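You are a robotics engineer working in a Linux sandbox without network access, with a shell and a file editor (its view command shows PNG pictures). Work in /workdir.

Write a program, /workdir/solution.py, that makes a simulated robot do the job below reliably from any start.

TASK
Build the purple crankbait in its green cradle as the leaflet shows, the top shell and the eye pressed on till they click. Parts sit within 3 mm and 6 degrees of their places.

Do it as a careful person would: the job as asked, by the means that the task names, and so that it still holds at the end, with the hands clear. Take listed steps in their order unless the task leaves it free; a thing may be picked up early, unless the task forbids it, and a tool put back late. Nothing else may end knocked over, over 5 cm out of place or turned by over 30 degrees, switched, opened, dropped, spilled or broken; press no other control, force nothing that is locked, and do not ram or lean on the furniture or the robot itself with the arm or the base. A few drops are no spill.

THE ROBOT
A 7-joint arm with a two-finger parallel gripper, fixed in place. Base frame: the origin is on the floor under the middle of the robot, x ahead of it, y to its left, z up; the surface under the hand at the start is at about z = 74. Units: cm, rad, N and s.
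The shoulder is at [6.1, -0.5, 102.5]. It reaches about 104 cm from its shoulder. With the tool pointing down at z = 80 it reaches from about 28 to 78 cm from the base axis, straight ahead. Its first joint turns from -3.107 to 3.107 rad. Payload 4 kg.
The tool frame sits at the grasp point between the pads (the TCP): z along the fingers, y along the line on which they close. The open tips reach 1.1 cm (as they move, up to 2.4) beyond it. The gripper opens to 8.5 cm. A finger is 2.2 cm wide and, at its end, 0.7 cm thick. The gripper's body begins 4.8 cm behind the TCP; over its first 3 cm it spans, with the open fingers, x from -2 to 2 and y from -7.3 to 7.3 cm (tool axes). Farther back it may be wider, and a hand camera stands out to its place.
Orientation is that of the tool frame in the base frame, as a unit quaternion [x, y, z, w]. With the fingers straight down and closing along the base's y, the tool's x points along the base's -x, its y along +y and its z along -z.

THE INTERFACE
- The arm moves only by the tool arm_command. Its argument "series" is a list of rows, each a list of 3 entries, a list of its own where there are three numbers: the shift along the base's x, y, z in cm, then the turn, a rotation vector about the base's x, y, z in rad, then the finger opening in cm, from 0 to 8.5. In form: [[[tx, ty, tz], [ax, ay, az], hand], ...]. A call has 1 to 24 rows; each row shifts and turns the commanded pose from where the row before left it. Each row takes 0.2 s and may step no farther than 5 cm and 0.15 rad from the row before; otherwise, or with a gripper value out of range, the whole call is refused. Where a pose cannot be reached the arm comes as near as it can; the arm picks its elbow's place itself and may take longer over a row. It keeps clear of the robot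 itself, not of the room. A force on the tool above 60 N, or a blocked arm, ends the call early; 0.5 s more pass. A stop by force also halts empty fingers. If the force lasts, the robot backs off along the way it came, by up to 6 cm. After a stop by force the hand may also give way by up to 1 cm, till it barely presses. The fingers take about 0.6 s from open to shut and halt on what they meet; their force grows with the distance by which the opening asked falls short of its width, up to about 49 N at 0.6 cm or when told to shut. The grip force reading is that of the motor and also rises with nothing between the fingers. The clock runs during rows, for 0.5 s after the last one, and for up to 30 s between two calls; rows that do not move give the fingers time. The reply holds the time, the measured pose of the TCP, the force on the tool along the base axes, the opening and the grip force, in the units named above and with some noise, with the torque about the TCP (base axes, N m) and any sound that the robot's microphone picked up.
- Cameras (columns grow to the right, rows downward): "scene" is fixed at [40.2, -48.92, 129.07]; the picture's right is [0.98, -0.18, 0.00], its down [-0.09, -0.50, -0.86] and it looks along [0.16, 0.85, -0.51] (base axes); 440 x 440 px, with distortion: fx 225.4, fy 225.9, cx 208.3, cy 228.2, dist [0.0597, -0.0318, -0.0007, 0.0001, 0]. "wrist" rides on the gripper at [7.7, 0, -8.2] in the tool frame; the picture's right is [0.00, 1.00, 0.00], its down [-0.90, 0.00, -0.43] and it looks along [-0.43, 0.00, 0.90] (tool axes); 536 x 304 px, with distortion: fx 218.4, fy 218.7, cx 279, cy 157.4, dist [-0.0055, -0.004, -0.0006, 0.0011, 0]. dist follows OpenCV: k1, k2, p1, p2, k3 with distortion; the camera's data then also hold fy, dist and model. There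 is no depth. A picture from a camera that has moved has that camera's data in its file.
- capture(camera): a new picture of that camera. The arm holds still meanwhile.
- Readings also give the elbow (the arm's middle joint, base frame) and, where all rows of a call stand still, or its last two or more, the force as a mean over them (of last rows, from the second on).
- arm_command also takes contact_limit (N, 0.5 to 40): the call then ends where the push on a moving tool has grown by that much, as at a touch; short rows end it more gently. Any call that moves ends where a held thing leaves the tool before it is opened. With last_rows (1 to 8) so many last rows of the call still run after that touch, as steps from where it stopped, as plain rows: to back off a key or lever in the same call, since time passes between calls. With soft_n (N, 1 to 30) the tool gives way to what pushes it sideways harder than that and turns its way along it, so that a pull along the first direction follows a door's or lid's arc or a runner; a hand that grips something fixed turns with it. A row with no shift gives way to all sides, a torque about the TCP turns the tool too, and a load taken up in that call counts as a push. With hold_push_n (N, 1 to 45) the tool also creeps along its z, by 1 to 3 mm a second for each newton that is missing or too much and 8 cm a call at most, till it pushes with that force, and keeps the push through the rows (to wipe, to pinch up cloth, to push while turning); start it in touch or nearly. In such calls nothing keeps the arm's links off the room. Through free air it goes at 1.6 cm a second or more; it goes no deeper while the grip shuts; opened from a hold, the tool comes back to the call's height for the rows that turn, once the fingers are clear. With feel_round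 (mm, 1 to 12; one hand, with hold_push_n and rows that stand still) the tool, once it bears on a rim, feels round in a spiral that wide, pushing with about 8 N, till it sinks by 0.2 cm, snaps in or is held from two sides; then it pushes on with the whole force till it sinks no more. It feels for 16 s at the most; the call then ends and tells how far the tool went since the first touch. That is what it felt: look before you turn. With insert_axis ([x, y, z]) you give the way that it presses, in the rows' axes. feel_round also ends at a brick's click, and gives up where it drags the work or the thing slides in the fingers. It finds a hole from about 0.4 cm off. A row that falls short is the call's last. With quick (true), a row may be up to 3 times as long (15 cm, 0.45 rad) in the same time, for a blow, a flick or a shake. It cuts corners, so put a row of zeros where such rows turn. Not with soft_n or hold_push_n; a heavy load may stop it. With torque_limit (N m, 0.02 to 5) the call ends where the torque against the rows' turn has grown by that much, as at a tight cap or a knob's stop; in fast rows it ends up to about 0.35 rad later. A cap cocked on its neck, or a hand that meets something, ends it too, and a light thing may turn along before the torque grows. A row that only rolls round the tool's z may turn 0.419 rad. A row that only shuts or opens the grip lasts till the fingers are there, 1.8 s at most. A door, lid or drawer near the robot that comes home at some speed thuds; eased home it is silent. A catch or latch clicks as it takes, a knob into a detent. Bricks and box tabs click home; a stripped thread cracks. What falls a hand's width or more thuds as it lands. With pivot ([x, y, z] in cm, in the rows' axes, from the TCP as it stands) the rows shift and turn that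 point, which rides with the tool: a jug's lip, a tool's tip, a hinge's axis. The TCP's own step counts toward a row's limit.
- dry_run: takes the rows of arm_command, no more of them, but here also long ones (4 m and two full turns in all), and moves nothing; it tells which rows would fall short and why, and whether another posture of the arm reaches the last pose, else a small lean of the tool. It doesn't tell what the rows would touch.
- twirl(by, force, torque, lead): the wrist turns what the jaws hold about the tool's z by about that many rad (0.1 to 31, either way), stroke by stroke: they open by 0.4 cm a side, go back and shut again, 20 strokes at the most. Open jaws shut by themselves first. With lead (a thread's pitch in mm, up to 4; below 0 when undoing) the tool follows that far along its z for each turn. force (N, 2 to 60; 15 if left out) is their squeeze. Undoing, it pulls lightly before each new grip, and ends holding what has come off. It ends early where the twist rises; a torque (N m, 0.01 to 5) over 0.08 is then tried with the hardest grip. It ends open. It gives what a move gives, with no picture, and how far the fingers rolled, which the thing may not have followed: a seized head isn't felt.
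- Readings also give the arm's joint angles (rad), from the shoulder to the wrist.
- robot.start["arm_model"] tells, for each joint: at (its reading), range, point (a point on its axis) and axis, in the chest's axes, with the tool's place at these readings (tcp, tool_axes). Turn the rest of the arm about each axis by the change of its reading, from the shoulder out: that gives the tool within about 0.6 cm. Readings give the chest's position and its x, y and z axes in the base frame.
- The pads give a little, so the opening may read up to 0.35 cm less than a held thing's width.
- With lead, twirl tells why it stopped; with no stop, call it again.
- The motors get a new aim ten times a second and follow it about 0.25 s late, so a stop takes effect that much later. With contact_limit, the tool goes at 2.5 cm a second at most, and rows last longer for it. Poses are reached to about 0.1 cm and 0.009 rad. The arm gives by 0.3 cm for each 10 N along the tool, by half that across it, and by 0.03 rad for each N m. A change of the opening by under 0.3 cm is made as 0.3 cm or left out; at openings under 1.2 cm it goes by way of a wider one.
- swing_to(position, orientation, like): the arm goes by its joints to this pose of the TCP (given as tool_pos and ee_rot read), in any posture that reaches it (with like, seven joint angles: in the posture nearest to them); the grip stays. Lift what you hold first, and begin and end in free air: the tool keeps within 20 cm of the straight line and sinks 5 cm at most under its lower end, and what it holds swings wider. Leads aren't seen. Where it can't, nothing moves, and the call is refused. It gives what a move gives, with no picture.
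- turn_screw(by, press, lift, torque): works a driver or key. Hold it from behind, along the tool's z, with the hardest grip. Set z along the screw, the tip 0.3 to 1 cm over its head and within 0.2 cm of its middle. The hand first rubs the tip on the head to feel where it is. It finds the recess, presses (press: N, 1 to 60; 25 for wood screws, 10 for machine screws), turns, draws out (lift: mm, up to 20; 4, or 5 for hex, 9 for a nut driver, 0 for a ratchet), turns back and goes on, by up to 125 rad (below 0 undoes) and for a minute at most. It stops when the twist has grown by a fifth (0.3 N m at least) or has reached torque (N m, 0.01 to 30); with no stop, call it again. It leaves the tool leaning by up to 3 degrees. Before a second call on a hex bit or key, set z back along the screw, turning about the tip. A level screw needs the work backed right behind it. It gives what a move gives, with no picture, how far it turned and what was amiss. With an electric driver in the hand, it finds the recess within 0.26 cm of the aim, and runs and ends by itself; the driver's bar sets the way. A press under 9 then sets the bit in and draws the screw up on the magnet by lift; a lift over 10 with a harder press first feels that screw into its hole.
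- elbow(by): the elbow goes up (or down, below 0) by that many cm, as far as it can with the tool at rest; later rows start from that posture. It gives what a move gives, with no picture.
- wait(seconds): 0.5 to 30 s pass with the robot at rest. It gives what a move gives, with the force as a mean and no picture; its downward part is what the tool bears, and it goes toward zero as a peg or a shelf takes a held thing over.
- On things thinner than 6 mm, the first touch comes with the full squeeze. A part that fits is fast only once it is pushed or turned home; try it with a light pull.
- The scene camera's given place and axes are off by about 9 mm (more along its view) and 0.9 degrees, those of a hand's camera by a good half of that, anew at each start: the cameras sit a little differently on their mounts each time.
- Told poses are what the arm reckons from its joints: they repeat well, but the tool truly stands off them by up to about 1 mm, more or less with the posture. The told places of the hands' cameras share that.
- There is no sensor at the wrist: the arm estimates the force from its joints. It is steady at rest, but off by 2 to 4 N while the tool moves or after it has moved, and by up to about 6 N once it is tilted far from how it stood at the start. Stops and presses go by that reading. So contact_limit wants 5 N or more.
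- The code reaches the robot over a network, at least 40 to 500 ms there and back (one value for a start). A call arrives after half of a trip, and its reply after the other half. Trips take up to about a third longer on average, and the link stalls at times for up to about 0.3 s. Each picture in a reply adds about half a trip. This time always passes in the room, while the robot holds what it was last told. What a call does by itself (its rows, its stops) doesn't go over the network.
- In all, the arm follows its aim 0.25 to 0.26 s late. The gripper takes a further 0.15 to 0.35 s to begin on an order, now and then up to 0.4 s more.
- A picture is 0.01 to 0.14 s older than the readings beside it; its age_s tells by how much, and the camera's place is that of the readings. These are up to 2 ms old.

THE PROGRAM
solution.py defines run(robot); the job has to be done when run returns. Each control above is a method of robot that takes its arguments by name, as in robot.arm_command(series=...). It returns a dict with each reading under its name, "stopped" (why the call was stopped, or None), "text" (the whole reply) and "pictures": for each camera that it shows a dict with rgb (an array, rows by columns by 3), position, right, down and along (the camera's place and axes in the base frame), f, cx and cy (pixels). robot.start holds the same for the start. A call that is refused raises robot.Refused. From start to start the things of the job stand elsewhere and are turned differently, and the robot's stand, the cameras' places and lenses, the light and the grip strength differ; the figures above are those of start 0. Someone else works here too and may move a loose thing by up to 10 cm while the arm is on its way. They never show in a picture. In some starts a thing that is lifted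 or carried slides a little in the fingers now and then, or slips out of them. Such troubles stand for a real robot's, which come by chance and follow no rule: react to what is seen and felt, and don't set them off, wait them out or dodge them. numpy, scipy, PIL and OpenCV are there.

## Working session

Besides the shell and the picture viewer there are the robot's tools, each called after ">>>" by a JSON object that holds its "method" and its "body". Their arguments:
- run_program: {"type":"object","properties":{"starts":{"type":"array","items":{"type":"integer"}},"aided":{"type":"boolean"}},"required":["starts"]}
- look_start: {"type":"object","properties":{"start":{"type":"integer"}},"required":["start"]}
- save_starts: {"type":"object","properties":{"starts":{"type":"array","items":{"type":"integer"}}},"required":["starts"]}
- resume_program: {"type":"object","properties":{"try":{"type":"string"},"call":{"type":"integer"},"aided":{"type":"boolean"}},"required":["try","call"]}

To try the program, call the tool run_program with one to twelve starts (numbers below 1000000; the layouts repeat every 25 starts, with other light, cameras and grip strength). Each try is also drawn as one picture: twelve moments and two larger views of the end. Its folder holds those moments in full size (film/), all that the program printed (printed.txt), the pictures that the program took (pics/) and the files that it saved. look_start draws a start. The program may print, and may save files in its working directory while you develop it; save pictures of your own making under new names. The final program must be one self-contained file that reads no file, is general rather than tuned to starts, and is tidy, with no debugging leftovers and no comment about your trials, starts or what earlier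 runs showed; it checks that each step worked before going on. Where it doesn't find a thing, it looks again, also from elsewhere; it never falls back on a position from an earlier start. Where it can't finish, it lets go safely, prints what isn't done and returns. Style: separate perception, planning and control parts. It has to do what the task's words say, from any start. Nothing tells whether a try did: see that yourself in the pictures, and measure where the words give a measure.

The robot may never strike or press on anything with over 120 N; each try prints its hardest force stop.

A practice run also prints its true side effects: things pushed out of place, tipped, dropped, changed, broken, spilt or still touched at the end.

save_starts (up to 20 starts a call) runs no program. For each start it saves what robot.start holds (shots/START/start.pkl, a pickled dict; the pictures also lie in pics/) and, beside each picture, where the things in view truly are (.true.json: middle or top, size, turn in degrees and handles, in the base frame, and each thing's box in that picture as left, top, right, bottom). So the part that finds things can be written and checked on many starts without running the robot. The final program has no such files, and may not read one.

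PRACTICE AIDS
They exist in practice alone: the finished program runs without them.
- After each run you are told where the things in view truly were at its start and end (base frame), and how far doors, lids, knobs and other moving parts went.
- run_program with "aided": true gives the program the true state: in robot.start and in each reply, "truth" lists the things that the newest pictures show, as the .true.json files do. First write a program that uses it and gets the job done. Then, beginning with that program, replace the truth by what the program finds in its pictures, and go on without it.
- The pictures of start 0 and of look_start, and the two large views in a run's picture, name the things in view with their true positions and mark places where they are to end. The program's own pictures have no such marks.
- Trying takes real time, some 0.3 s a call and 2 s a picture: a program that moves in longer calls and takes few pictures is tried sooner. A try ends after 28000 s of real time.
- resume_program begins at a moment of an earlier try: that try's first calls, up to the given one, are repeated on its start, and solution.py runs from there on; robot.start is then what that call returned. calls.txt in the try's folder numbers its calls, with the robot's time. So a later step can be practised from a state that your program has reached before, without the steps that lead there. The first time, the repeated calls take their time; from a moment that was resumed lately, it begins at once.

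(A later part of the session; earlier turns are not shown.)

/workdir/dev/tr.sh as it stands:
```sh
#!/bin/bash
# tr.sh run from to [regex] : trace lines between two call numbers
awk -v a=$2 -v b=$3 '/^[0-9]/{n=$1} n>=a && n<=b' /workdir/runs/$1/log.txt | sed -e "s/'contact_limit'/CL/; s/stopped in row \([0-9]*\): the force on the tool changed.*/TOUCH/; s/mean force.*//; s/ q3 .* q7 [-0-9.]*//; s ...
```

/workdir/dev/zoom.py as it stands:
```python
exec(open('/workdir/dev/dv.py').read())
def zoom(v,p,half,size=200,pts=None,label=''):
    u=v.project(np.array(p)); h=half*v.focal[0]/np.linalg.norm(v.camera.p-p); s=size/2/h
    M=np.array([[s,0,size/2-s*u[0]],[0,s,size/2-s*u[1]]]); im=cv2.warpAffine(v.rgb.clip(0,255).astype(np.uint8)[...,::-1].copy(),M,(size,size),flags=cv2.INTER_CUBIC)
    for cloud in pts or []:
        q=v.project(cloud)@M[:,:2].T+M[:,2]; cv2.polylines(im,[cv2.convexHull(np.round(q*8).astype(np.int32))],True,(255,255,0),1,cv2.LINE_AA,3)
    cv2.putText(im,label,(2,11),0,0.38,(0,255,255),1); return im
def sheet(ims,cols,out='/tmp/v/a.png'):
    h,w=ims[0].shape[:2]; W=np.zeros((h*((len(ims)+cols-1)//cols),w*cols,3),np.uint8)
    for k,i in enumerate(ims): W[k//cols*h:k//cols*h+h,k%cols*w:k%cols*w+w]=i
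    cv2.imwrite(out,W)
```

```bash
cd /workdir && cat dev/wrap.py dev/o_drop.py dev/where.py dev/z1.py
```

```text
import pickle as _pickle, traceback as _tb, time as _time, builtins as _b
np.set_printoptions(suppress=True, precision=2, linewidth=170)
def show(p): return '%s y%.0f p%.0f r%.0f'%(np.round(p.p,2),p.yaw/DEG,np.arcsin(np.clip(p.R[2,0],-1,1))/DEG,np.arctan2(p.R[2,1],p.R[2,2])/DEG)
def _s(x):
    if isinstance(x,Pose): return show(x)
    if isinstance(x,(Thing,Kind)): return x.name
    if isinstance(x,Part): return x.kind.name+('@'+show(x.astray) if x.astray else '')
    if isinstance(x,Grip): return 'Grip(c%.1f d%d %s w%.2f s%.2f hold %s)'%(x.cost,x.doubts,show(x.tool),x.width,x.span,show(x.hold.inverse()))
    if isinstance(x,Sighting): return 'S(%.2f %s)'%(x.score,show(x.pose))
    if isinstance(x,Fit): return 'Fit(%.2f %d %s)'%(x.share,x.count,show(x.pose))
    if isinstance(x,(float,np.floating)): return '%.2f'%x
    if isinstance(x,(bool,np.bool_,int)) or x is None or isinstance(x,np.ndarray) and x.size<7: return str(x)
    if isinstance(x,list) and x and isinstance(x[0],(Sighting,Fit)): return ' '.join(_s(y) for y in x[:3])
    return '.'
STACK=[]
def _trace(cls,*names,enter=False):
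    for name in names:
        def mk(f,name):
            def g(self,*a,**k):
                head='  '*len(STACK)+name+'('+', '.join(_s(x) for x in a)+')'
                if enter: SPY.log.write('>> '+head+'\n')
                STACK.append(name+' '+next((_s(x).split('@')[0] for x in a if isinstance(x,(Thing,Kind,Part))),'')); t=_time.process_time()
                try: r=f(self,*a,**k)
                finally: STACK.pop()
                if not enter or r is not None: SPY.log.write('>> %s = %s [%.1fs]\n'%(head,_s(r),_time.process_time()-t))
                return r
            return g
        setattr(cls,name,mk(getattr(cls,name),name))
_trace(Job,'survey','seat_open_shell','seat_fitting','found_in_seat','fittings_sit_well','lay_top_shell','press_top_shell','press_eye',enter=True)
_trace(Job,'sits_in'); _trace(Hands,'set_aside','turn_part',enter=True); _trace(Hands,'_grasp_shell','take_part','bring','_touch_down','feel')
_trace(Eyes,'find','find_part','find_shell_board',enter=True); _trace(Eyes,'_sightings','_bears_fittings','shows_seated','track','held_shell'); _trace(Planner,'seating_grip','turning_grip','moving_grip','bare_spot'); _trace(Arm,'press')
def _quiet(cls,name,parents):
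    f=getattr(cls,name)
    def g(self,*a,**k):
        r=f(self,*a,**k)
        if STACK and STACK[-1].split()[0] in parents: SPY.log.write('>> %s%s %s %s d%s\n'%('  '*len(STACK),name,self.name,_s(r),a[1].step_to(r.pose)))
        return r
    setattr(cls,name,g)
_quiet(Thing,'fit',('track','held_shell','find')); _trace(Thing,'candidates'); _quiet(Kind,'refine',('shows_seated','take_part','fittings_sit_well','_bears_fittings'))
class _Spy:
    def __init__(s, robot):
        s._r=robot; s.start=robot.start; s.Refused=robot.Refused; s.caps=[]; s.last=robot.start; s.n=0; s.log=open('log.txt','w'); s.truth=robot.start.get('truth')
    def __getattr__(s, name):
        f=getattr(s._r,name)
        def g(**kw):
            try: r=f(**kw)
            except s._r.Refused as e:
                s.log.write(f'   REFUSED {name} {e}\n'); raise
            s.n+=1
            if name=='capture':
                p=dict(r['pictures'][kw['camera']]); p['rgb']=cv2.imencode('.png',np.asarray(p['rgb']))[1]
                s.truth=r.get('truth')
                s.caps.append(dict(n=s.n,cam=kw['camera'],pic=p,truth=r.get('truth'),read={k:v for k,v in s.last.items() if k not in('pictures','truth','text')}))
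                note(tag='/'.join(x.strip() for x in STACK),mount=JOB.eyes.mount,white=JOB.eyes.white,**{k.name:v for k,v in JOB.site.at.items()})
                s.log.write(f'{s.n} capture #{len(s.caps)-1}\n')
            elif 'tool_pos' in r:
                s.last=r
                known=('time_s','tool_pos','ee_rot','contact_force','moment','finger_gap','gripper_force','joint','elbow','chest')
                extra=[l for l in r['text'].split('\n') if not l.startswith(known)]
                o={k:v for k,v in kw.items() if k not in('series','like','position','orientation')}
                if 'series' in kw: o['d']=np.round(np.sum([x[0] for x in kw['series']],0),2).tolist(); o['g']=round(kw['series'][-1][2],2)
                s.log.write(f"{s.n} {name[:5]} t{r['time_s']} {o} p{r['tool_pos']} F{r['contact_force']} gap {r['finger_gap']}/{r['gripper_force']} q3 {r['joint angles'][2]} q7 {r['joint angles'][6]} {' | '.join(x[:130] for x in extra)}\n")
            s.log.flush()
            return r
        return g
_run=run; _init=Job.__init__
def _new(self,robot):
    global JOB
    JOB=self; _init(self,robot)
Job.__init__=_new
def run(robot):
    global print, SPY
    SPY=spy=_Spy(robot)
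    def print(*a):
        t=' '.join(str(x) for x in a); spy.log.write('>> PRINT '+t+'\n'); t.startswith('DROP') or _b.print(f'[{spy.n}]',t.replace('Trouble: the part slipped out of the fingers','slip '+_s(JOB.hands.load).split('@')[0]).replace('Trouble: ',''),end='; ')
    try: _run(spy)
    except Exception: _b.print(_tb.format_exc()[-900:]); spy.log.write('>> CRASH '+_tb.format_exc())
    finally: _pickle.dump(spy.caps,open('caps.pkl','wb')); spy.log.close()
def note(**kw): SPY.caps[-1].update({k:(('pose',v.p,v.R) if isinstance(v,Pose) else v) for k,v in kw.items()})

_follow=Arm.follow; _due={}; _rng=[]
DROP=globals().get('DROP',{'open shell':.5,'top shell':1,'ballast':.5,'rattle ball':.35,'swivel':.5,'diving lip':1,'eye':1})
def _f(self,poses,**options):
    load=JOB.hands.load
    if not _rng: _rng.append(np.random.default_rng(int(abs(np.asarray(SPY.start['pictures']['scene']['rgb']).sum()))))
    if self.held_width is not None and not options and load is not None:
        name=load.kind.name if isinstance(load,Part) else load.name
        if id(load) not in _due: _due[id(load)]=_rng[0].integers(3,22) if _rng[0].random()<DROP.get(name,0) else 10**9
        k=_due[id(load)]; _due[id(load)]-=len(poses)
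        if k<len(poses):
            _due[id(load)]=10**9
            if k: _follow(self,poses[:k])
            saved,w=self.opening,self.held_width; self.held_width=None; self.opening=min(8.5,self.gap+1.0)
            _follow(self,(poses[k:]+poses[-1:])[:2]); print('DROP',name,np.round(self.pose.p,1))
            _follow(self,[self.aim]*2); self.opening,self.held_width=saved,w
            _follow(self,[self.aim]*3)
            poses=poses[k+2:] or poses[-1:]
    return _follow(self,poses,**options)
Arm.follow=_f
Arm.wait=lambda self,s: None
Job.MOST_TROUBLES=30
# where.py run name from : changes of truth of a named thing
import pickle,sys,numpy as np
caps=pickle.load(open(f'/workdir/runs/{sys.argv[1]}/caps.pkl','rb')); seen=[]
for c in caps:
    for t in c['truth'] or []:
        if sys.argv[2] in t['name'] and not any(np.linalg.norm(np.subtract(t['centre'],s))<.5 for s in seen):
            seen.append(t['centre'])
            if c['n']>=int(sys.argv[3]): print(c['n'],t['centre'],t['yaw'],t['tilt'],c['tag'][-40:])
# z1.py run call x y half [n] : zooms of the last n captures before a call
exec(open('/workdir/dev/zoom.py').read())
ims=[]
for a in sys.argv[1:]:
    run,call,x,y,z,half,n=a.split(','); caps=[c for c in load(run) if c['n']<=int(call)][-int(n):]
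    ims+=[zoom(view(c),np.array([x,y,z],float),float(half),260,label='%s #%d'%(run[-7:],c['n'])) for c in caps]
    print([(t['name'][:12],t['centre'],t['yaw'],t['tilt'],t['foot_top_z']) for t in caps[-1]['truth'] or [] if np.hypot(t['centre'][0]-float(x),t['centre'][1]-float(y))<2.5 and max(t['size'])<18])
sheet(ims,min(len(ims),6 if len(ims)%3==0 else 4))
```

```bash
cd /workdir && dev/tr.sh 029_start26 600 660 '.' 230 | grep -v "^fit \|^candid\|capture" | head -70; python dev/where.py 029_start26 "board" 500 | head; python dev/where.py 029_start26 swivel 500
```

```text
seat_fitting(swivel@[ 56.96 -29.63 75.67] y16 p0 r0)
found_in_seat(swivel@[ 56.96 -29.63 75.67] y16 p0 r0)
find_part(swivel@[ 56.96 -29.63 75.67] y16 p0 r0)
601 swing t981.6 {} p[55.29, -20.6, 86.95] F[-0.9, -1.3, -0.2] gap 8.51/0.0 
602 {d: [0.0, 0.03, -4.15], g: 8.5} p[55.3, -20.55, 82.83] F[-0.7, -0.9, -1.8] gap 8.51/0.0 
604 {d: [-3.52, -6.06, -0.01], g: 8.5} p[51.74, -26.55, 82.83] F[0.2, -1.1, -0.1] gap 8.51/0.1 
606 {d: [-3.51, -6.07, -0.01], g: 8.5} p[48.25, -32.62, 82.87] F[0.6, -1.7, -0.6] gap 8.51/0.2 
_sightings(swivel@[ 56.96 -29.63 75.67] y16 p0 r0, ., [ 56.96 -29.63 75.67], 4.50, 0.20) = S(0.63 [ 55.94 -29.39 75.64] y-40 p0 r0) S(0.60 [ 55.92 -29.37 75.75] y-39 p4 r0) S(0.46 [ 55.91 -29.37 75.64] y141 p0 r0) [1.3s]
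found_in_seat(swivel@[ 56.96 -29.63 75.67] y16 p0 r0) = False [1.4s]
seating_grip(swivel@[ 55.94 -29.39 75.64] y-40 p0 r0, [-1.09 -1.36 0. ] y-90 p0 r0) = Grip(c3.3 d0 [0.9 0. 2.15] y0 p0 r180 w0.90 s1.60 hold [0.9 0. 2.15] y0 p0 r180) 
608 {d: [0.0, 0.0, 4.18], g: 8.5} p[48.27, -32.68, 87.1] F[-1.3, -0.9, -0.2] gap 8.51/0.0 
609 swing t996.4 {} p[56.63, -29.98, 87.02] F[-0.8, -3.3, -0.6] gap 8.51/0.1 
610 {d: [-0.0, 0.01, -4.23], g: 1.6} p[56.57, -30.02, 82.82] F[-2.2, -0.7, 1.1] gap 1.6/0.0 
611 {d: [0.01, 0.01, -1.81], g: 1.6} p[56.68, -29.99, 81.0] F[0.2, -1.1, -0.2] gap 1.6/0.1 
612 {d: [-0.01, 0.0, -0.0], g: 1.6} p[56.65, -30.0, 81.05] F[-0.1, -0.8, 0.6] gap 1.6/0.0 
613 {CL: 6.0, d: [-0.01, 0.01, -3.21], g: 1.6} p[56.63, -29.94, 77.62] F[-1.6, -0.6, -0.1] gap 1.6/0.0 
614 {d: [0.0, 0.0, 0.0], g: 0.52} p[56.63, -29.96, 77.68] F[-0.6, -2.5, 0.4] gap 0.45/0.0 
615 {d: [0.0, 0.0, 0.0], g: 1.6} p[56.63, -29.96, 77.68] F[-0.6, -2.5, 0.4] gap 1.63/0.1 
616 {d: [0.0, 0.0, 3.0], g: 1.6} p[56.63, -29.95, 80.69] F[-0.9, -2.4, 0.3] gap 1.63/0.1 
PRINT Trouble: the fingers shut to 0.45 cm on a part 0.90 cm wide
survey()
find(top shell, [62.61 27.52 75.43])
617 {d: [0.0, 0.0, 6.23], g: 1.6} p[56.65, -29.96, 86.94] F[-0.5, -1.1, 0.3] gap 1.63/0.2 
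618 swing t1013.9 {} p[54.5, 23.64, 101.05] F[-0.8, 0.5, -0.5] gap 1.63/0.2 
619 {d: [0.0, 0.0, 0.0], g: 8.5} p[54.53, 23.61, 101.0] F[-0.3, -0.5, 0.3] gap 8.51/0.0 
621 swing t1017.0 {} p[57.1, 17.62, 100.98] F[-1.7, 0.6, -0.8] gap 8.51/0.0 
find(open shell, [53.96 -5.31 77.19])
623 swing t1019.2 {} p[45.73, -4.48, 100.99] F[-1.4, -0.2, -0.2] gap 8.51/0.1 
625 swing t1020.7 {} p[44.93, -9.15, 100.99] F[-0.3, -1.2, -0.4] gap 8.51/0.1 
find(fittings board, [ 58.96 -33.4 73.97])
627 swing t1023.6 {} p[51.35, -28.51, 101.01] F[-0.6, -0.7, -0.4] gap 8.51/0.1 
629 swing t1024.9 {} p[47.57, -33.79, 101.0] F[-0.8, -0.6, 0.2] gap 8.51/0.1 
_bears_fittings(., [ 58.94 -33.39 73.99] y-84 p-0 r-0) = True 
find_shell_board([57.08 23.44 73.99])
631 swing t1029.6 {} p[40.55, 20.21, 101.02] F[-1.8, 0.3, 0.4] gap 8.51/0.1 
633 swing t1031.9 {} p[43.79, 13.05, 101.0] F[-1.3, -0.5, 0.7] gap 8.51/0.2 
seat_fitting(swivel@[ 55.94 -29.39 75.64] y-40 p0 r0)
found_in_seat(swivel@[ 55.94 -29.39 75.64] y-40 p0 r0)
find_part(swivel@[ 55.94 -29.39 75.64] y-40 p0 r0)
635 swing t1038.7 {} p[55.9, -29.34, 87.03] F[-1.5, -1.9, 0.4] gap 8.51/0.0 
636 {d: [0.04, -0.05, -4.23], g: 8.5} p[55.96, -29.37, 82.78] F[-0.9, -2.5, 0.7] gap 8.51/0.0 
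638 {d: [-0.0, -0.0, 0.0], g: 8.5} p[55.94, -29.37, 82.74] F[0.2, -2.2, 0.4] gap 8.51/0.1 
640 {d: [0.0, -0.0, 0.02], g: 8.5} p[55.99, -29.37, 82.78] F[-0.2, -1.3, -0.9] gap 8.51/0.0 
_sightings(swivel@[ 55.94 -29.39 75.64] y-40 p0 r0, ., [ 55.94 -29.39 75.64], 4.50, 0.20) = S(0.11 [ 56.32 -32.69 75.57] y7 p-6 r0) S(0.10 [ 56.27 -32.45 75.47] y-170 p3 r0) S(0.10 [ 56.26 -32.29 75.68] y-169 p0 r0) 
642 {d: [0.0, 0.0, 4.2], g: 8.5} p[55.94, -29.41, 87.01] F[-0.2, -1.3, 0.1] gap 8.51/0.2 
643 swing t1055.4 {} p[46.42, -31.5, 94.06] F[-0.9, -1.1, -0.2] gap 8.51/0.1 
645 swing t1057.2 {} p[53.19, -20.03, 94.0] F[-0.6, -1.0, -0.4] gap 8.51/0.0 
_sightings(swivel@[ 55.94 -29.39 75.64] y-40 p0 r0, ., [ 55.94 -29.39 74. ], 19, 0.30) = S(0.53 [ 61.29 -27.32 75.68] y-39 p0 r0) S(0.49 [ 61.29 -27.32 75.65] y-39 p2 r3) S(0.43 [ 61.28 -27.29 75.68] y144 p0 r0) [1.3s]
647 swing t1065.0 {} p[52.83, -30.88, 87.0] F[-0.9, 0.3, -1.5] gap 8.51/0.0 
648 {d: [-0.02, -0.06, -4.2], g: 8.5} p[52.75, -31.0, 82.83] F[-0.7, 0.1, -0.7] gap 8.51/0.2 
650 {d: [3.12, 6.29, -0.01], g: 8.5} p[55.95, -24.8, 82.82] F[-1.4, -0.2, 0.3] gap 8.51/0.0 
652 {d: [3.09, 6.31, -0.0], g: 8.5} p[59.01, -18.45, 82.77] F[-1.0, -1.4, -0.2] gap 8.51/0.0 
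_sightings(swivel@[ 55.94 -29.39 75.64] y-40 p0 r0, ., [ 61.29 -27.32 75.68], 4.50, 0.20) = S(0.63 [ 61.28 -27.38 75.68] y-41 p0 r0) S(0.57 [ 61.28 -27.37 75.67] y-41 p5 r-1) S(0.47 [ 61.25 -27.35 75.68] y144 p0 r0) [1.0s]
found_in_seat(swivel@[ 55.94 -29.39 75.64] y-40 p0 r0) = False [3.4s]
seating_grip(swivel@[ 61.28 -27.38 75.68] y-41 p0 r0, [-1.09 -1.36 0. ] y-90 p0 r0) = Grip(c35.7 d1 [-0.9 -0. 2.15] y0 p0 r180 w0.90 s2.20 hold [-0.9 -0. 2.15] y0 p0 r180) 
turning_grip(swivel@[ 61.28 -27.38 75.68] y-41 p0 r0) = Grip(c34.6 d1 [-0.99 0. 2.23] y0 p40 r180 w0.90 s2.20 hold [-0.99 0. 2.23] y0 p40 r180) 
moving_grip(swivel@[ 61.28 -27.38 75.68] y-41 p0 r0) = Grip(c5.2 d0 [0.9 0.1 1.99] y-129 p-4 r180 w2.79 s4.09 hold [0.9 0.1 1.99] y-129 p-4 r180) 
turn_part(swivel@[ 61.28 -27.38 75.68] y-41 p0 r0, Grip(c5.2 d0 [0.9 0.1 1.99] y-129 p-4 r180 w2.79 s4.09 hold [0.9 0.1 1.99] y-129 p-4 r180))
654 {d: [0.0, 0.0, 4.21], g: 8.5} p[59.04, -18.41, 87.05] F[0.2, -1.9, -1.1] gap 8.51/0.0 
655 swing t1080.4 {} p[46.32, -19.99, 99.07] F[-0.5, 0.7, 0.1] gap 8.51/0.0 
657 swing t1088.5 {} p[62.09, -27.91, 87.04] F[-1.4, -2.4, -0.1] gap 8.51/0.0 
658 {d: [-0.06, 0.02, -4.37], g: 4.09} p[62.0, -27.89, 82.66] F[-1.1, -1.1, -0.1] gap 4.06/0.1 
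659 {d: [0.01, 0.0, -1.8], g: 4.09} p[62.03, -27.89, 80.8] F[-0.9, -1.4, 0.2] gap 4.06/0.0 
660 {CL: 6.0, d: [-0.0, 0.0, -3.18], g: 4.09} p[61.99, -27.95, 77.8] F[-0.9, -1.1, 0.6] gap 4.06/0.1 
590 [58.9, -33.4, 75.2] -83.0 0 survey/find open shell
673 [44.5, -22.9, 76.5] 1.0 6 el/found_in_seat swivel/find_part swivel
548 [57.8, -29.4, 75.6] 16.0 135 survey/find top shell
586 [57.7, -37.6, 76.5] 7.0 10 survey/find top shell
588 [56.7, -30.0, 75.6] -39.0 15 survey/find top shell
622 [62.0, -27.9, 75.6] -40.0 135 survey/find top shell
673 [38.8, -19.6, 76.5] 87.0 96 el/found_in_seat swivel/find_part swivel
673 [48.4, -24.6, 78.2] 91.0 5 el/found_in_seat swivel/find_part swivel
```

```bash
cd /workdir && dev/tr.sh 029_start26 660 700 '.' 230 | grep -v "^fit \|^candid\|capture" | head -40; python dev/z1.py 029_start26,653,61.28,-27.38,75.7,5,3 029_start26,677,45,-23,76,14,3
```

```text
660 {CL: 6.0, d: [-0.0, 0.0, -3.18], g: 4.09} p[61.99, -27.95, 77.8] F[-0.9, -1.1, 0.6] gap 4.06/0.1 
661 {d: [0.0, 0.0, 0.0], g: 0.57} p[61.99, -27.91, 77.79] F[-0.7, -1.1, 0.5] gap 1.12/17.7 
662 {d: [0.0, 0.0, 1.5], g: 0.57} p[62.03, -27.93, 79.23] F[-1.8, -0.5, -2.7] gap 1.12/19.0 
take_part(swivel@[ 61.28 -27.38 75.68] y-41 p0 r0, Grip(c5.2 d0 [0.9 0.1 1.99] y-129 p-4 r180 w2.79 s4.09 hold [0.9 0.1 1.99] y-129 p-4 r180)) = [0.75 0.63 2.07] y-129 p3 r177 
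bare_spot(., [ 62.03 -27.93 79.23] y-170 p-4 r180, [ 0.7 -0.52 2.57] y-170 p-4 r180) = [ 38.15 -20.27 74. ] y94 p0 r0 
663 {d: [0.0, 0.0, 4.31], g: 0.57} p[61.96, -27.89, 83.52] F[-0.9, -0.5, -3.8] gap 1.15/20.3 
664 {d: [-23.39, 8.36, -0.01], g: 0.57} p[38.62, -19.51, 83.54] F[-2.4, -1.5, -3.3] gap 1.22/19.8 
665 {d: [0.0, -0.01, -2.94], g: 0.57} p[38.54, -19.52, 80.58] F[-0.2, -0.3, -1.7] gap 1.15/19.2 
666 {d: [0.02, -0.0, -2.0], g: 0.57} p[38.63, -19.55, 78.66] F[-1.3, -2.7, 1.0] gap 1.22/19.4 
667 {CL: 6.0, d: [-0.0, 0.0, -3.02], g: 0.57} p[38.56, -19.41, 78.39] F[-2.0, -1.3, 3.7] gap 1.22/19.0 TOUCH
668 {d: [0.0, 0.0, 0.0], g: 2.52} p[38.54, -19.41, 78.37] F[-2.9, -0.7, 3.1] gap 2.53/0.1 
669 {d: [0.0, -0.0, 3.0], g: 2.52} p[38.61, -19.43, 81.36] F[0.3, -1.1, -1.1] gap 2.5/0.0 
seat_fitting(swivel@[ 38.15 -20.27 74.45] y0 p0 r0)
found_in_seat(swivel@[ 38.15 -20.27 74.45] y0 p0 r0)
find_part(swivel@[ 38.15 -20.27 74.45] y0 p0 r0)
670 {d: [0.0, -0.0, 5.62], g: 2.52} p[38.59, -19.48, 87.03] F[-0.9, -1.2, 0.5] gap 2.5/0.0 
671 swing t1120.5 {} p[38.19, -20.26, 86.98] F[-1.2, -1.7, 0.0] gap 2.5/0.1 
672 {d: [-0.04, -0.01, -4.18], g: 8.5} p[38.05, -20.16, 82.85] F[-0.9, -2.2, 0.6] gap 8.51/0.3 
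674 {d: [0.02, -0.03, -0.01], g: 8.5} p[38.14, -20.23, 82.84] F[-1.3, -1.8, -0.8] gap 8.51/0.0 
676 {d: [0.0, -0.01, -0.01], g: 8.5} p[38.09, -20.27, 82.83] F[-1.0, -1.9, 0.4] gap 8.51/0.0 
_sightings(swivel@[ 38.15 -20.27 74.45] y0 p0 r0, ., [ 38.15 -20.27 74.45], 4.50, 0.20) = S(0.19 [ 37.86 -20. 74.45] y89 p0 r0) S(0.18 [ 39.81 -19.84 74.45] y86 p0 r0) S(0.18 [ 37.91 -20.03 74.54] y87 p4 r3) [1.6s]
678 {d: [0.0, 0.0, 4.19], g: 8.5} p[38.12, -20.26, 86.99] F[-1.4, -1.1, 0.5] gap 8.51/0.0 
679 swing t1138.1 {} p[36.83, -25.54, 93.99] F[-0.3, -0.9, -0.7] gap 8.51/0.1 
681 swing t1139.8 {} p[42.37, -16.76, 93.99] F[-0.7, -1.0, 1.3] gap 8.51/0.1 
_sightings(swivel@[ 38.15 -20.27 74.45] y0 p0 r0, ., [ 38.15 -20.27 74. ], 19, 0.30) = S(0.32 [ 48.94 -25.13 75.68] y90 p0 r0) S(0.30 [ 48.89 -25.16 75.89] y91 p3 r-4) S(0.27 [ 38.03 -20.6 74.45] y86 p0 r0) [1.1s]
683 swing t1147.5 {} p[48.99, -25.13, 86.99] F[-0.7, -1.6, 2.1] gap 8.51/0.1 
684 {d: [-0.05, 0.0, -4.19], g: 8.5} p[48.84, -25.15, 82.8] F[-1.8, -0.9, 0.9] gap 8.51/0.0 
686 {d: [0.02, 0.01, 0.0], g: 8.5} p[48.87, -25.17, 82.82] F[-0.5, -2.0, -0.5] gap 8.51/0.0 
688 {d: [0.02, 0.01, -0.0], g: 8.5} p[48.9, -25.21, 82.81] F[-0.6, -1.2, 0.7] gap 8.51/0.0 
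_sightings(swivel@[ 38.15 -20.27 74.45] y0 p0 r0, ., [ 48.94 -25.13 75.68], 4.50, 0.20) = S(0.19 [ 48.24 -27.1 75.68] y90 p0 r0) S(0.18 [ 49.52 -24.64 75.68] y92 p0 r0) S(0.17 [ 49.5 -24.69 75.76] y94 p3 r3) [1.8s]
690 {d: [-0.0, 0.0, 4.2], g: 8.5} p[48.88, -25.16, 87.05] F[-0.9, -1.4, 0.5] gap 8.51/0.1 
691 swing t1163.0 {} p[38.14, -20.63, 86.99] F[-0.5, -0.9, -0.1] gap 8.51/0.1 
692 {d: [-0.11, 0.03, -4.19], g: 8.5} p[37.93, -20.51, 82.82] F[-0.4, -0.2, 0.4] gap 8.51/0.1 
694 {d: [0.02, -0.02, -0.01], g: 8.5} p[37.94, -20.52, 82.81] F[-0.2, -1.0, 0.9] gap 8.51/0.1 
696 {d: [0.02, -0.02, -0.0], g: 8.5} p[37.92, -20.54, 82.81] F[-2.0, -0.1, 0.3] gap 8.51/0.1 
_sightings(swivel@[ 38.15 -20.27 74.45] y0 p0 r0, ., [ 38.03 -20.6 74.45], 4.50, 0.20) = S(0.18 [ 37.9 -19.93 74.45] y89 p0 r0) S(0.18 [ 39.84 -19.83 74.45] y86 p0 r0) S(0.17 [ 38.84 -21.67 74.45] y88 p0 r0) [1.7s]
698 {d: [0.0, 0.0, 4.2], g: 8.5} p[37.93, -20.55, 87.02] F[-0.1, -1.8, -0.4] gap 8.51/0.1 
699 swing t1178.8 {} p[52.17, 0.45, 87.02] F[-1.0, -1.9, 0.4] gap 8.51/0.1 
700 {d: [0.0, -0.01, -4.22], g: 8.5} p[52.18, 0.42, 82.68] F[-1.3, 0.2, 0.6] gap 8.51/0.2 
[('brass swivel', [62.0, -27.9, 75.6], -40.0, 135, [75.0, 76.3])]
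[]
```

View /tmp/v/a.png

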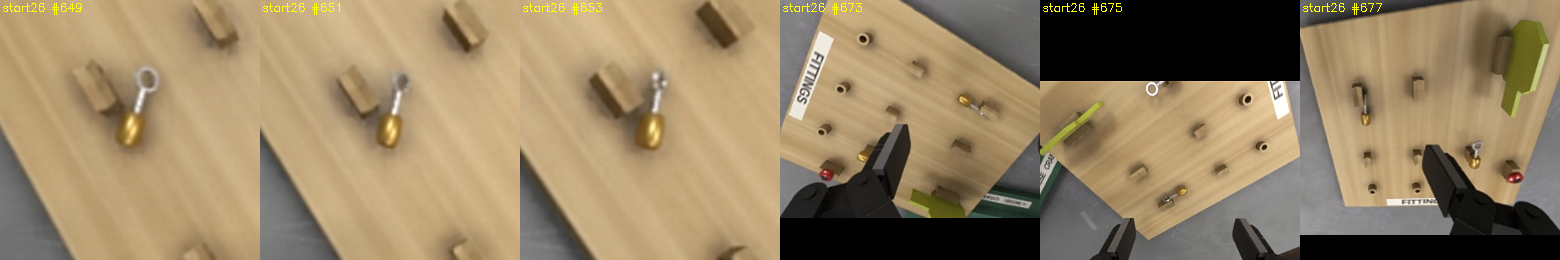

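```bash
cd /workdir && cat runs/029_start23/printed.txt | fold -w 200; dev/tr.sh 029_start23 1000 1600 '^(_sight|seating_g|turning_g|moving_g|PRINT|bare|take_part|turn_part|sits_in|feel)' 250 | head -70; grep -n "def fingertip_sweep" -A12 src/20_shapes.py
```

```text
[42] slip open shell; [115] slip ballast; [226] slip rattle ball; [276] the fingers shut to 0.64 cm on a part 1.20 cm wide; [336] slip rattle ball; [385] the fingers shut to 0.12 cm on a part 1.20 cm 
wide; [473] slip swivel; [575] slip swivel; [682] slip diving lip; [733] the fingers shut to 3.64 cm on a part 6.55 cm wide; [768] slip diving lip; [835] the fingers shut to 5.24 cm on a part 6.40 cm 
wide; [887] slip diving lip; [996] slip top shell; [1172] slip eye; [1371] slip eye; [1453] the fingers shut to 0.80 cm on a part 1.30 cm wide; [1511] slip eye; [1557] a move was stopped: stopped in r
ow 15: the arm was blocked; the commanded pose is now the measured one; [1594] a move was stopped: stopped in row 15: the arm was blocked; the commanded pose is now the measured one; [1631] a move was
 stopped: stopped in row 15: the arm was blocked; the commanded pose is now the measured one; [1671] a move was stopped: stopped in row 15: the arm was blocked (hand on something outside); the command
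ed pose is now the measured one; [1713] a move was stopped: stopped in row 15: the arm was blocked; the commanded pose is now the measured one; [1751] a move was stopped: stopped in row 15: the arm wa
s blocked; the commanded pose is now the measured one; [1777] a eye cannot be brought into its seat; [1778] Not done: one eye is not in its seat; the eye is not pressed in.; bare_spot(., [ 51.75 -39.08 77.61] y-77 p4 r176, [-2.86 -0.02 1.77] y1 p-0 r-179) = [ 40.49 -23.96 74. ] y-40 p0 r0 
feel([ 37.84 -47.45 77.17] y-34 p0 r0) = 0.48 
sits_in(ballast, [-3.5 -1.31 0. ] y0 p0 r0) = True 
feel([ 41.94 -49.98 77.17] y-34 p0 r0) = 0.48 
sits_in(ballast, [ 1.31 -1.16 0. ] y0 p0 r0) = True 
feel([ 39.26 -45.5 77.17] y-34 p0 r0) = 0.55 
sits_in(rattle ball, [-3.4 1.1 0. ] y0 p0 r0) = True 
feel([ 40.98 -46.52 77.17] y-34 p0 r0) = 0.54 
sits_in(rattle ball, [-1.4 1.2 0. ] y0 p0 r0) = True 
feel([ 42.59 -47.71 77.17] y-34 p0 r0) = 0.58 
sits_in(rattle ball, [0.6 1.1 0. ] y0 p0 r0) = True 
feel([ 35.5 -44.09 77.17] y146 p0 r0) = 0.39 
sits_in(swivel, [-7.31 0.2 0. ] y180 p0 r0) = True 
feel([ 39.82 -48.83 77.17] y-124 p0 r0) = 0.41 
sits_in(swivel, [-1.09 -1.36 0. ] y-90 p0 r0) = True 
feel([ 47.5 -52.28 77.17] y-34 p0 r0) = 0.39 
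sits_in(swivel, [7.22 0. 0. ] y0 p0 r0) = True 
sits_in(diving lip, [-8.39 -3.39 0. ] y-135 p0 r0) = True 
feel([ 40.97 -48.05 78.57] y-34 p0 r0) = 0.11 
seating_grip(eye, [-6.21 0.21 1.4 ] y0 p0 r0) = Grip(c0.1 d0 [-0.02 -0. 2.3 ] y-0 p0 r180 w1.30 s2.60 hold [-0.02 0. 2.3 ] y-0 p0 r180) 
take_part(eye, Grip(c0.1 d0 [-0.02 -0. 2.3 ] y-0 p0 r180 w1.30 s2.60 hold [-0.02 0. 2.3 ] y-0 p0 r180)) = [0.02 0. 2.31] y-0 p0 r-180 
PRINT DROP eye [ 29.3 -56.3 84. ]
PRINT Trouble: the part slipped out of the fingers
_sightings(eye@[ 29.28 -56.32 81.55] y0 p0 r0, ., [ 29.28 -56.32 78. ], 4.50, 0.20) = S(0.42 [ 24.52 -55.72 75.7 ] y167 p-31 r-1) S(0.36 [ 24.53 -55.62 75.81] y-133 p-49 r0) S(0.33 [ 24.55 -55.73 75.81] y167 p-49 r0) 
seating_grip(eye@[ 24.52 -55.72 75.7 ] y167 p-31 r-1, [-6.21 0.21 1.4 ] y0 p0 r0) = Grip(c3.9 d0 [-0.44 -0.01 2.3 ] y-178 p-23 r-180 w1.30 s2.00 hold [-0.44 0. 2.3 ] y-180 p-23 r-180) 
take_part(eye@[ 24.52 -55.72 75.7 ] y167 p-31 r-1, Grip(c3.9 d0 [-0.44 -0.01 2.3 ] y-178 p-23 r-180 w1.30 s2.00 hold [-0.44 0. 2.3 ] y-180 p-23 r-180)) = [ 0.51 -0. 2.21] y-180 p23 r-180 
sits_in(eye, [-6.21 0.21 1.4 ] y0 p0 r0) = False 
_sightings(eye@[ 36.41 -44.8 78.57] y0 p0 r0, ., [ 36.41 -44.8 78. ], 4.50, 0.20) = S(0.67 [ 36.06 -44.54 79.18] y180 p-2 r180) S(0.66 [ 36.06 -44.52 79.07] y178 p-0 r180) S(0.57 [ 36.06 -44.54 78.94] y-3 p0 r-0) [1.2s]
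sits_in(eye, [-6.21 0.21 1.4 ] y0 p0 r0) = False 
_sightings(eye@[ 36.06 -44.54 79.18] y180 p-2 r180, ., [ 36.06 -44.54 78. ], 4.50, 0.20) = S(0.70 [ 36.06 -44.55 79.07] y-178 p-0 r180) S(0.67 [ 36.06 -44.57 79.13] y-178 p-1 r176) S(0.58 [ 36.06 -44.55 78.9 ] y-4 p0 r1) [1.2s]
seating_grip(eye@[ 36.06 -44.55 79.07] y-178 p-0 r180, [-6.21 0.21 1.4 ] y0 p0 r0) = None [2.1s]
turning_grip(eye@[ 36.06 -44.55 79.07] y-178 p-0 r180) = Grip(c67.0 d0 [-0.07 1.72 -1.65] y-88 p-60 r-0 w1.30 s2.60 hold [ 1.72 -0. -1.65] y180 p-60 r0) [3.4s]
moving_grip(eye@[ 36.06 -44.55 79.07] y-178 p-0 r180) = Grip(c0.0 d0 [ 0. -0. -2.] y-88 p-0 r-0 w1.30 s2.60 hold [ 0. -0. -2.] y-88 p-0 r-0) [1.3s]
turn_part(eye@[ 36.06 -44.55 79.07] y-178 p-0 r180, Grip(c67.0 d0 [-0.07 1.72 -1.65] y-88 p-60 r-0 w1.30 s2.60 hold [ 1.72 -0. -1.65] y180 p-60 r0))
take_part(eye@[ 36.06 -44.55 79.07] y-178 p-0 r180, Grip(c67.0 d0 [-0.07 1.72 -1.65] y-88 p-60 r-0 w1.30 s2.60 hold [ 1.72 -0. -1.65] y180 p-60 r0)) = [-0.59 0. 2.33] y-180 p-60 r0 
bare_spot(., [ 36.02 -42.81 82.17] y-90 p60 r-180, [1.77 0. 2.61] y0 p-33 r180) = [ 27.81 -31.12 74. ] y-145 p0 r0 
PRINT Trouble: the part slipped out of the fingers
_sightings(eye@[ 27.9 -32.11 81.47] y0 p0 r0, ., [ 27.9 -32.11 78. ], 4.50, 0.20) = S(0.74 [ 29. -29.18 74.5 ] y179 p-0 r180) S(0.68 [ 28.99 -29.18 74.55] y180 p-2 r178) S(0.56 [ 29. -29.22 74.6 ] y2 p0 r0) 
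seating_grip(eye@[ 29. -29.18 74.5 ] y179 p-0 r180, [-6.21 0.21 1.4 ] y0 p0 r0) = None [1.9s]
turning_grip(eye@[ 29. -29.18 74.5 ] y179 p-0 r180) = Grip(c67.1 d0 [ 1.66 -0.47 -1.65] y164 p-60 r0 w1.30 s2.60 hold [ 1.72 -0. -1.65] y180 p-60 r0) [3.0s]
moving_grip(eye@[ 29. -29.18 74.5 ] y179 p-0 r180) = Grip(c0.0 d0 [ 0. 0. -2.] y-141 p0 r-0 w1.29 s2.59 hold [ 0. 0. -2.] y-141 p0 r-0) [1.1s]
turn_part(eye@[ 29. -29.18 74.5 ] y179 p-0 r180, Grip(c67.1 d0 [ 1.66 -0.47 -1.65] y164 p-60 r0 w1.30 s2.60 hold [ 1.72 -0. -1.65] y180 p-60 r0))
take_part(eye@[ 29. -29.18 74.5 ] y179 p-0 r180, Grip(c67.1 d0 [ 1.66 -0.47 -1.65] y164 p-60 r0 w1.30 s2.60 hold [ 1.72 -0. -1.65] y180 p-60 r0)) = [-0.57 0. 2.34] y-180 p-60 r0 
bare_spot(., [ 27.34 -29.6 77.58] y15 p60 r180, [1.76 0. 2.61] y-0 p-34 r-180) = [ 45.92 -30.1 74. ] y-54 p0 r0 
_sightings(eye@[ 45.92 -30.1 74.97] y0 p0 r0, ., [ 45.92 -30.1 74.97], 4.50, 0.20) = S(0.73 [ 45.12 -29.09 74.5 ] y-176 p-0 r180) S(0.67 [ 45.12 -29.09 74.55] y-175 p-4 r179) S(0.54 [ 45.13 -29.11 74.6 ] y-0 p0 r0) 
seating_grip(eye@[ 45.12 -29.09 74.5 ] y-176 p-0 r180, [-6.21 0.21 1.4 ] y0 p0 r0) = None [2.2s]
turning_grip(eye@[ 45.12 -29.09 74.5 ] y-176 p-0 r180) = Grip(c67.0 d0 [ 0.34 1.69 -1.65] y-101 p-60 r-0 w1.30 s2.60 hold [ 1.72 0. -1.65] y-180 p-60 r0) [3.6s]
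moving_grip(eye@[ 45.12 -29.09 74.5 ] y-176 p-0 r180) = Grip(c0.0 d0 [ 0. -0. -2.] y-126 p0 r-0 w1.29 s2.59 hold [ 0. -0. -2.] y-126 p0 r-0) [1.4s]
turn_part(eye@[ 45.12 -29.09 74.5 ] y-176 p-0 r180, Grip(c67.0 d0 [ 0.34 1.69 -1.65] y-101 p-60 r-0 w1.30 s2.60 hold [ 1.72 0. -1.65] y-180 p-60 r0))
take_part(eye@[ 45.12 -29.09 74.5 ] y-176 p-0 r180, Grip(c67.0 d0 [ 0.34 1.69 -1.65] y-101 p-60 r-0 w1.30 s2.60 hold [ 1.72 0. -1.65] y-180 p-60 r0)) = [-0.58 0. 2.31] y180 p-60 r-0 
bare_spot(., [ 44.66 -27.41 77.59] y-75 p60 r180, [1.76 0. 2.61] y-0 p-33 r-180) = [ 39.03 -18.77 74. ] y-5 p0 r0 
_sightings(eye@[ 39.03 -18.77 75. ] y0 p0 r0, ., [ 39.03 -18.77 75. ], 4.50, 0.20) = S(0.72 [ 37.92 -17.82 74.5 ] y178 p-0 r180) S(0.68 [ 37.95 -17.83 74.61] y176 p-2 r178) S(0.61 [ 37.94 -17.83 74.36] y-2 p0 r1) 
seating_grip(eye@[ 37.92 -17.82 74.5 ] y178 p-0 r180, [-6.21 0.21 1.4 ] y0 p0 r0) = None [1.8s]
turning_grip(eye@[ 37.92 -17.82 74.5 ] y178 p-0 r180) = Grip(c67.1 d0 [ 1.46 -0.92 -1.65] y148 p-60 r0 w1.30 s2.60 hold [-1.72 -0. -1.65] y0 p-60 r0) [3.0s]
moving_grip(eye@[ 37.92 -17.82 74.5 ] y178 p-0 r180) = Grip(c0.0 d0 [ 0. 0. -2.] y-142 p0 r-0 w1.29 s2.59 hold [-0. -0. -2.] y-142 p0 r-0) [1.2s]
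turn_part(eye@[ 37.92 -17.82 74.5 ] y178 p-0 r180, Grip(c67.1 d0 [ 1.46 -0.92 -1.65] y148 p-60 r0 w1.30 s2.60 hold [-1.72 -0. -1.65] y0 p-60 r0))
PRINT Trouble: the fingers shut to 0.80 cm on a part 1.30 cm wide
_sightings(eye@[ 37.92 -17.82 74.5 ] y178 p-0 r180, ., [ 37.92 -17.82 74.5 ], 4.50, 0.20) = S(0.75 [ 39.91 -16.91 74.5 ] y177 p-0 r180) S(0.69 [ 39.91 -16.93 74.57] y175 p-4 r-180) S(0.57 [ 39.91 -16.96 74.6 ] y2 p0 r0) 
seating_grip(eye@[ 39.91 -16.91 74.5 ] y177 p-0 r180, [-6.21 0.21 1.4 ] y0 p0 r0) = None [2.0s]
turning_grip(eye@[ 39.91 -16.91 74.5 ] y177 p-0 r180) = Grip(c67.0 d0 [ 1.44 -0.94 -1.65] y147 p-60 r0 w1.30 s2.60 hold [ 1.72 -0. -1.65] y180 p-60 r0) [3.2s]
moving_grip(eye@[ 39.91 -16.91 74.5 ] y177 p-0 r180) = Grip(c0.0 d0 [-0. 0. -2.] y-143 p0 r-0 w1.29 s2.59 hold [-0. 0. -2.] y-143 p0 r-0) [1.1s]
turn_part(eye@[ 39.91 -16.91 74.5 ] y177 p-0 r180, Grip(c67.0 d0 [ 1.44 -0.94 -1.65] y147 p-60 r0 w1.30 s2.60 hold [ 1.72 -0. -1.65] y180 p-60 r0))
take_part(eye@[ 39.91 -16.91 74.5 ] y177 p-0 r180, Grip(c67.0 d0 [ 1.44 -0.94 -1.65] y147 p-60 r0 w1.30 s2.60 hold [ 1.72 -0. -1.65] y180 p-60 r0)) = [-0.57 0. 2.32] y-180 p-60 r0 
bare_spot(., [ 38.44 -17.83 77.56] y30 p60 r-180, [1.75 0. 2.61] y0 p-33 r180) = [51.05 -9.25 74. ] y31 p0 r0 
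_sightings(eye@[51.05 -9.25 74.99] y0 p0 r0, ., [51.05 -9.25 74.99], 4.50, 0.20) = S(0.51 [50.94 -9.14 74.65] y-149 p-90 r0) S(0.49 [50.95 -9.14 74.74] y149 p-85 r-61) S(0.41 [50.87 -9.12 74.6 ] y-158 p-66 r-13) [1.0s]
seating_grip(eye@[50.94 -9.14 74.65] y-149 p-90 r0, [-6.21 0.21 1.4 ] y0 p0 r0) = None 
turning_grip(eye@[50.94 -9.14 74.65] y-149 p-90 r0) = Grip(c12.4 d0 [-1.58 -0. 1.95] y180 p-30 r180 w1.30 s2.60 hold [-1.58 -0. 1.95] y180 p-30 r180) 
moving_grip(eye@[50.94 -9.14 74.65] y-149 p-90 r0) = Grip(c0.0 d0 [-2. -0. -0.05] y90 p1 r90 w1.11 s2.41 hold [-2. -0. -0.05] y90 p1 r90) [1.5s]
turn_part(eye@[50.94 -9.14 74.65] y-149 p-90 r0, Grip(c12.4 d0 [-1.58 -0. 1.95] y180 p-30 r180 w1.30 s2.60 hold [-1.58 -0. 1.95] y180 p-30 r180))
take_part(eye@[50.94 -9.14 74.65] y-149 p-90 r0, Grip(c12.4 d0 [-1.58 -0. 1.95] y180 p-30 r180 w1.30 s2.60 hold [-1.58 -0. 1.95] y180 p-30 r180)) = [-0.33 0. 2.44] y180 p30 r180 
156:def fingertip_sweep(width, opening):
157-    """Points over which the fingertips pass as they shut from an opening on a width."""
158-    finger = np.vstack([box(np.linspace(-FINGER_HALF_WIDTH, FINGER_HALF_WIDTH, 9),
159-                            np.linspace(width / 2 + 0.05, opening / 2 + thickness, 7), (tip_reach(width) - behind,))
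160-                        for behind, thickness in FINGER_PROFILE])
161-    return np.vstack([finger, finger * [1, -1, 1]])
162-
163-
164-def finger_edges(gap):
165-    """The edges of the two pads that the hand camera sees against the table."""
166-    tip, edges = tip_reach(gap), []
167-    for side in (-1, 1):
168-        y = side * gap / 2
```

```bash
cd /workdir && dev/tr.sh 029_start23 1503 1560 '.' 250 | grep -v "^fit \|^candid\|capture\|^find\|swing" | head -50; python dev/where.py 029_start23 eye 1100; python dev/z1.py 029_start23,1200,24.5,-55.7,75.7,3,3 029_start23,1548,45,-10,74.7,12,3
```

```text
1505 {d: [0.01, -0.01, -5.72], g: 2.6} p[49.25, -10.16, 81.3] F[-3.4, 0.0, 0.4] gap 2.64/0.1 
1506 {d: [0.0, 0.01, -1.82], g: 2.6} p[49.25, -10.14, 79.47] F[-2.5, -0.1, 2.3] gap 2.64/0.1 
1507 {CL: 6.0, d: [0.0, 0.0, -3.21], g: 2.6} p[49.26, -10.13, 76.16] F[-3.1, -0.4, 2.8] gap 2.64/0.1 
1508 {d: [0.0, 0.0, 0.0], g: 0.85} p[49.25, -10.16, 76.15] F[-3.1, 0.5, 1.1] gap 1.24/19.9 
1509 {d: [0.0, 0.0, 1.5], g: 0.85} p[49.23, -10.17, 77.65] F[-3.7, -0.3, 1.1] gap 1.24/20.1 
take_part(eye@[50.94 -9.14 74.65] y-149 p-90 r0, Grip(c12.4 d0 [-1.58 -0. 1.95] y180 p-30 r180 w1.30 s2.60 hold [-1.58 -0. 1.95] y180 p-30 r180)) = [-0.33 0. 2.44] y180 p30 r180 
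bare_spot(., [ 49.23 -10.17 77.65] y30 p60 r-180, [ 1.42 -0. 2.63] y-0 p-28 r180) = [59.96 -1.67 74. ] y-13 p0 r0 
1510 {d: [-0.0, 0.0, 5.79], g: 0.85} p[49.24, -10.12, 83.44] F[-3.3, 0.8, 2.4] gap 1.24/20.2 
1511 {d: [12.1, 8.14, 0.02], g: 0.85} p[54.01, -7.56, 83.53] F[-2.2, -0.8, 1.6] gap 0.88/0.0 stopped in row 6: the held thing left the tool; the commanded pose is now the measured one
PRINT Trouble: the part slipped out of the fingers
1512 {d: [0.0, 0.0, 0.0], g: 1.88} p[54.01, -7.59, 83.54] F[-2.4, -0.5, 1.5] gap 1.88/0.0 
1513 {d: [0.0, 0.0, 3.0], g: 1.88} p[53.98, -7.6, 86.54] F[-2.2, 0.5, 1.4] gap 1.88/0.1 
survey()
1514 {d: [0.0, 0.0, 0.47], g: 1.88} p[54.04, -7.52, 87.0] F[-1.6, 0.6, 1.4] gap 1.88/0.1 
1516 {d: [0.0, 0.0, 0.0], g: 8.5} p[36.18, -41.17, 101.01] F[-2.0, -2.3, 0.2] gap 8.52/0.0 
_bears_fittings(., [ 24.5 -64.86 74.01] y-117 p-0 r-0) = True 
seat_fitting(eye@[54.85 -6.58 81.51] y0 p0 r0)
found_in_seat(eye@[54.85 -6.58 81.51] y0 p0 r0)
1529 {d: [0.03, 0.01, -3.47], g: 8.5} p[54.89, -6.55, 83.55] F[-2.1, -0.3, 0.8] gap 8.52/0.1 
1531 {d: [-0.01, -0.01, -0.01], g: 8.5} p[54.89, -6.57, 83.54] F[-1.9, -0.9, 1.1] gap 8.52/0.1 
1533 {d: [-0.01, -0.0, -0.01], g: 8.5} p[54.9, -6.6, 83.55] F[-0.5, -1.2, 1.3] gap 8.52/0.1 
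_sightings(eye@[54.85 -6.58 81.51] y0 p0 r0, ., [54.85 -6.58 78. ], 4.50, 0.20) = . 
1535 {d: [0.0, -0.0, 3.49], g: 8.5} p[54.86, -6.55, 87.07] F[-0.4, 0.0, 1.0] gap 8.52/0.1 
_sightings(eye@[54.85 -6.58 81.51] y0 p0 r0, ., [54.85 -6.58 74. ], 19, 0.30) = S(0.64 [65.83 -4.69 74.5 ] y-178 p-0 r180) S(0.59 [65.84 -4.69 74.47] y-175 p-3 r179) S(0.54 [65.65 -4.73 74.6 ] y-0 p0 r0) 
1541 {d: [-0.0, 0.04, -4.2], g: 8.5} p[65.83, -4.71, 82.83] F[-1.2, -0.8, 1.5] gap 8.52/0.1 
1543 {d: [-0.0, 0.0, -0.01], g: 8.5} p[65.8, -4.66, 82.79] F[-0.4, 0.0, 1.2] gap 8.52/0.1 
1545 {d: [0.01, -0.01, 0.0], g: 8.5} p[65.82, -4.68, 82.75] F[-1.2, -0.8, 1.4] gap 8.52/0.0 
_sightings(eye@[54.85 -6.58 81.51] y0 p0 r0, ., [65.83 -4.69 74.5 ], 4.50, 0.20) = S(0.74 [65.87 -4.7 74.5 ] y179 p-0 r180) S(0.68 [65.88 -4.69 74.53] y176 p-2 r179) S(0.54 [65.83 -4.59 74.39] y-62 p-28 r-2) 
found_in_seat(eye@[54.85 -6.58 81.51] y0 p0 r0) = False [1.8s]
seating_grip(eye@[65.87 -4.7 74.5 ] y179 p-0 r180, [-6.21 0.21 1.4 ] y0 p0 r0) = None [2.2s]
turning_grip(eye@[65.87 -4.7 74.5 ] y179 p-0 r180) = Grip(c67.0 d0 [ 1.72 -0.04 -1.65] y179 p-60 r0 w1.30 s2.60 hold [ 1.72 0. -1.65] y-180 p-60 r0) [3.5s]
moving_grip(eye@[65.87 -4.7 74.5 ] y179 p-0 r180) = Grip(c0.0 d0 [ 0. 0. -2.] y-171 p0 r-0 w1.29 s2.59 hold [-0. -0. -2.] y-171 p0 r-0) [1.3s]
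turn_part(eye@[65.87 -4.7 74.5 ] y179 p-0 r180, Grip(c67.0 d0 [ 1.72 -0.04 -1.65] y179 p-60 r0 w1.30 s2.60 hold [ 1.72 0. -1.65] y-180 p-60 r0))
1547 {d: [0.0, -0.0, 4.21], g: 8.5} p[65.8, -4.69, 87.05] F[-0.9, -1.4, -0.3] gap 8.52/0.1 
1551 {d: [0.01, 0.05, -5.82], g: 2.6} p[64.12, -4.62, 81.13] F[-4.1, -0.7, 1.8] gap 2.56/0.1 
1552 {d: [0.01, -0.02, -1.79], g: 2.6} p[64.14, -4.72, 79.36] F[-3.3, -2.0, 2.3] gap 2.56/0.1 
1553 {CL: 6.0, d: [0.0, 0.01, -3.2], g: 2.6} p[64.13, -4.67, 76.11] F[-3.1, -1.9, 2.0] gap 2.56/0.1 
1554 {d: [0.0, 0.0, 0.0], g: 0.85} p[64.14, -4.68, 76.14] F[-3.2, -1.5, 4.3] gap 1.2/18.6 
1555 {d: [0.0, 0.0, 1.5], g: 0.85} p[64.13, -4.64, 77.62] F[-2.4, -1.7, 0.6] gap 1.2/18.7 
take_part(eye@[65.87 -4.7 74.5 ] y179 p-0 r180, Grip(c67.0 d0 [ 1.72 -0.04 -1.65] y179 p-60 r0 w1.30 s2.60 hold [ 1.72 0. -1.65] y-180 p-60 r0)) = [-0.52 0. 2.32] y180 p-60 r-0 
bare_spot(., [64.13 -4.64 77.62] y0 p60 r180, [1.71 0. 2.61] y-0 p-33 r-180) = [55.98 1.02 74. ] y25 p0 r0 
1556 {d: [0.0, 0.0, 5.86], g: 0.85} p[64.09, -4.72, 83.44] F[-2.9, -1.4, 1.0] gap 1.2/18.6 
1557 {d: [-6.61, 6.45, 0.02], g: 0.85} p[57.01, 0.33, 83.89] F[0.2, -0.2, 1.5] gap 1.2/18.8 the wrist leant on something, up to 44 N | hardest press of base, trunk or arm so far: 37 N | stops so far: 1 | stopped in row 15: the arm was blocked; the co
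PRINT Trouble: a move was stopped: stopped in row 15: the arm was blocked; the commanded pose is now the measured one
1558 {d: [7.13, -5.01, -0.39], g: 0.85} p[64.12, -4.7, 83.53] F[-3.2, -2.5, 0.9] gap 1.2/18.4 hardest press of base, trunk or arm so far: 37 N | stops so far: 1
1559 {d: [0.0, 0.0, -4.87], g: 0.85} p[64.19, -4.73, 78.63] F[-3.4, -1.2, 1.8] gap 1.2/18.3 hardest press of base, trunk or arm so far: 37 N | stops so far: 1
1560 {CL: 6.0, d: [-0.01, 0.01, -3.6], g: 0.85} p[64.21, -4.72, 76.15] F[-3.3, -1.9, 2.3] gap 1.2/18.2 hardest press of base, trunk or arm so far: 37 N | stops so far: 1 | TOUCH
1177 [24.4, -55.8, 75.7] -59.0 180 survey/find top shell
1204 [35.6, -44.2, 82.1] -87.0 149 seat_fitting eye/bring top shell
1328 [36.0, -44.6, 79.2] -81.0 180 fitting eye/sits_in eye/shows_seated eye
1377 [29.0, -29.2, 74.5] 18.0 180 survey/find top shell
1414 [45.1, -29.2, 74.5] -29.0 180 ting eye/found_in_seat eye/find_part eye
1439 [38.0, -17.9, 74.5] -43.0 180 ting eye/found_in_seat eye/find_part eye
1457 [39.9, -17.0, 74.5] 148.0 180 survey/find top shell
1496 [51.0, -9.2, 74.6] 121.0 90 ting eye/found_in_seat eye/find_part eye
1517 [65.9, -4.7, 74.5] -23.0 180 survey/find top shell
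[('crankbait ey', [24.4, -55.8, 75.7], -59.0, 180, [75.2, 76.3])]
[]
```

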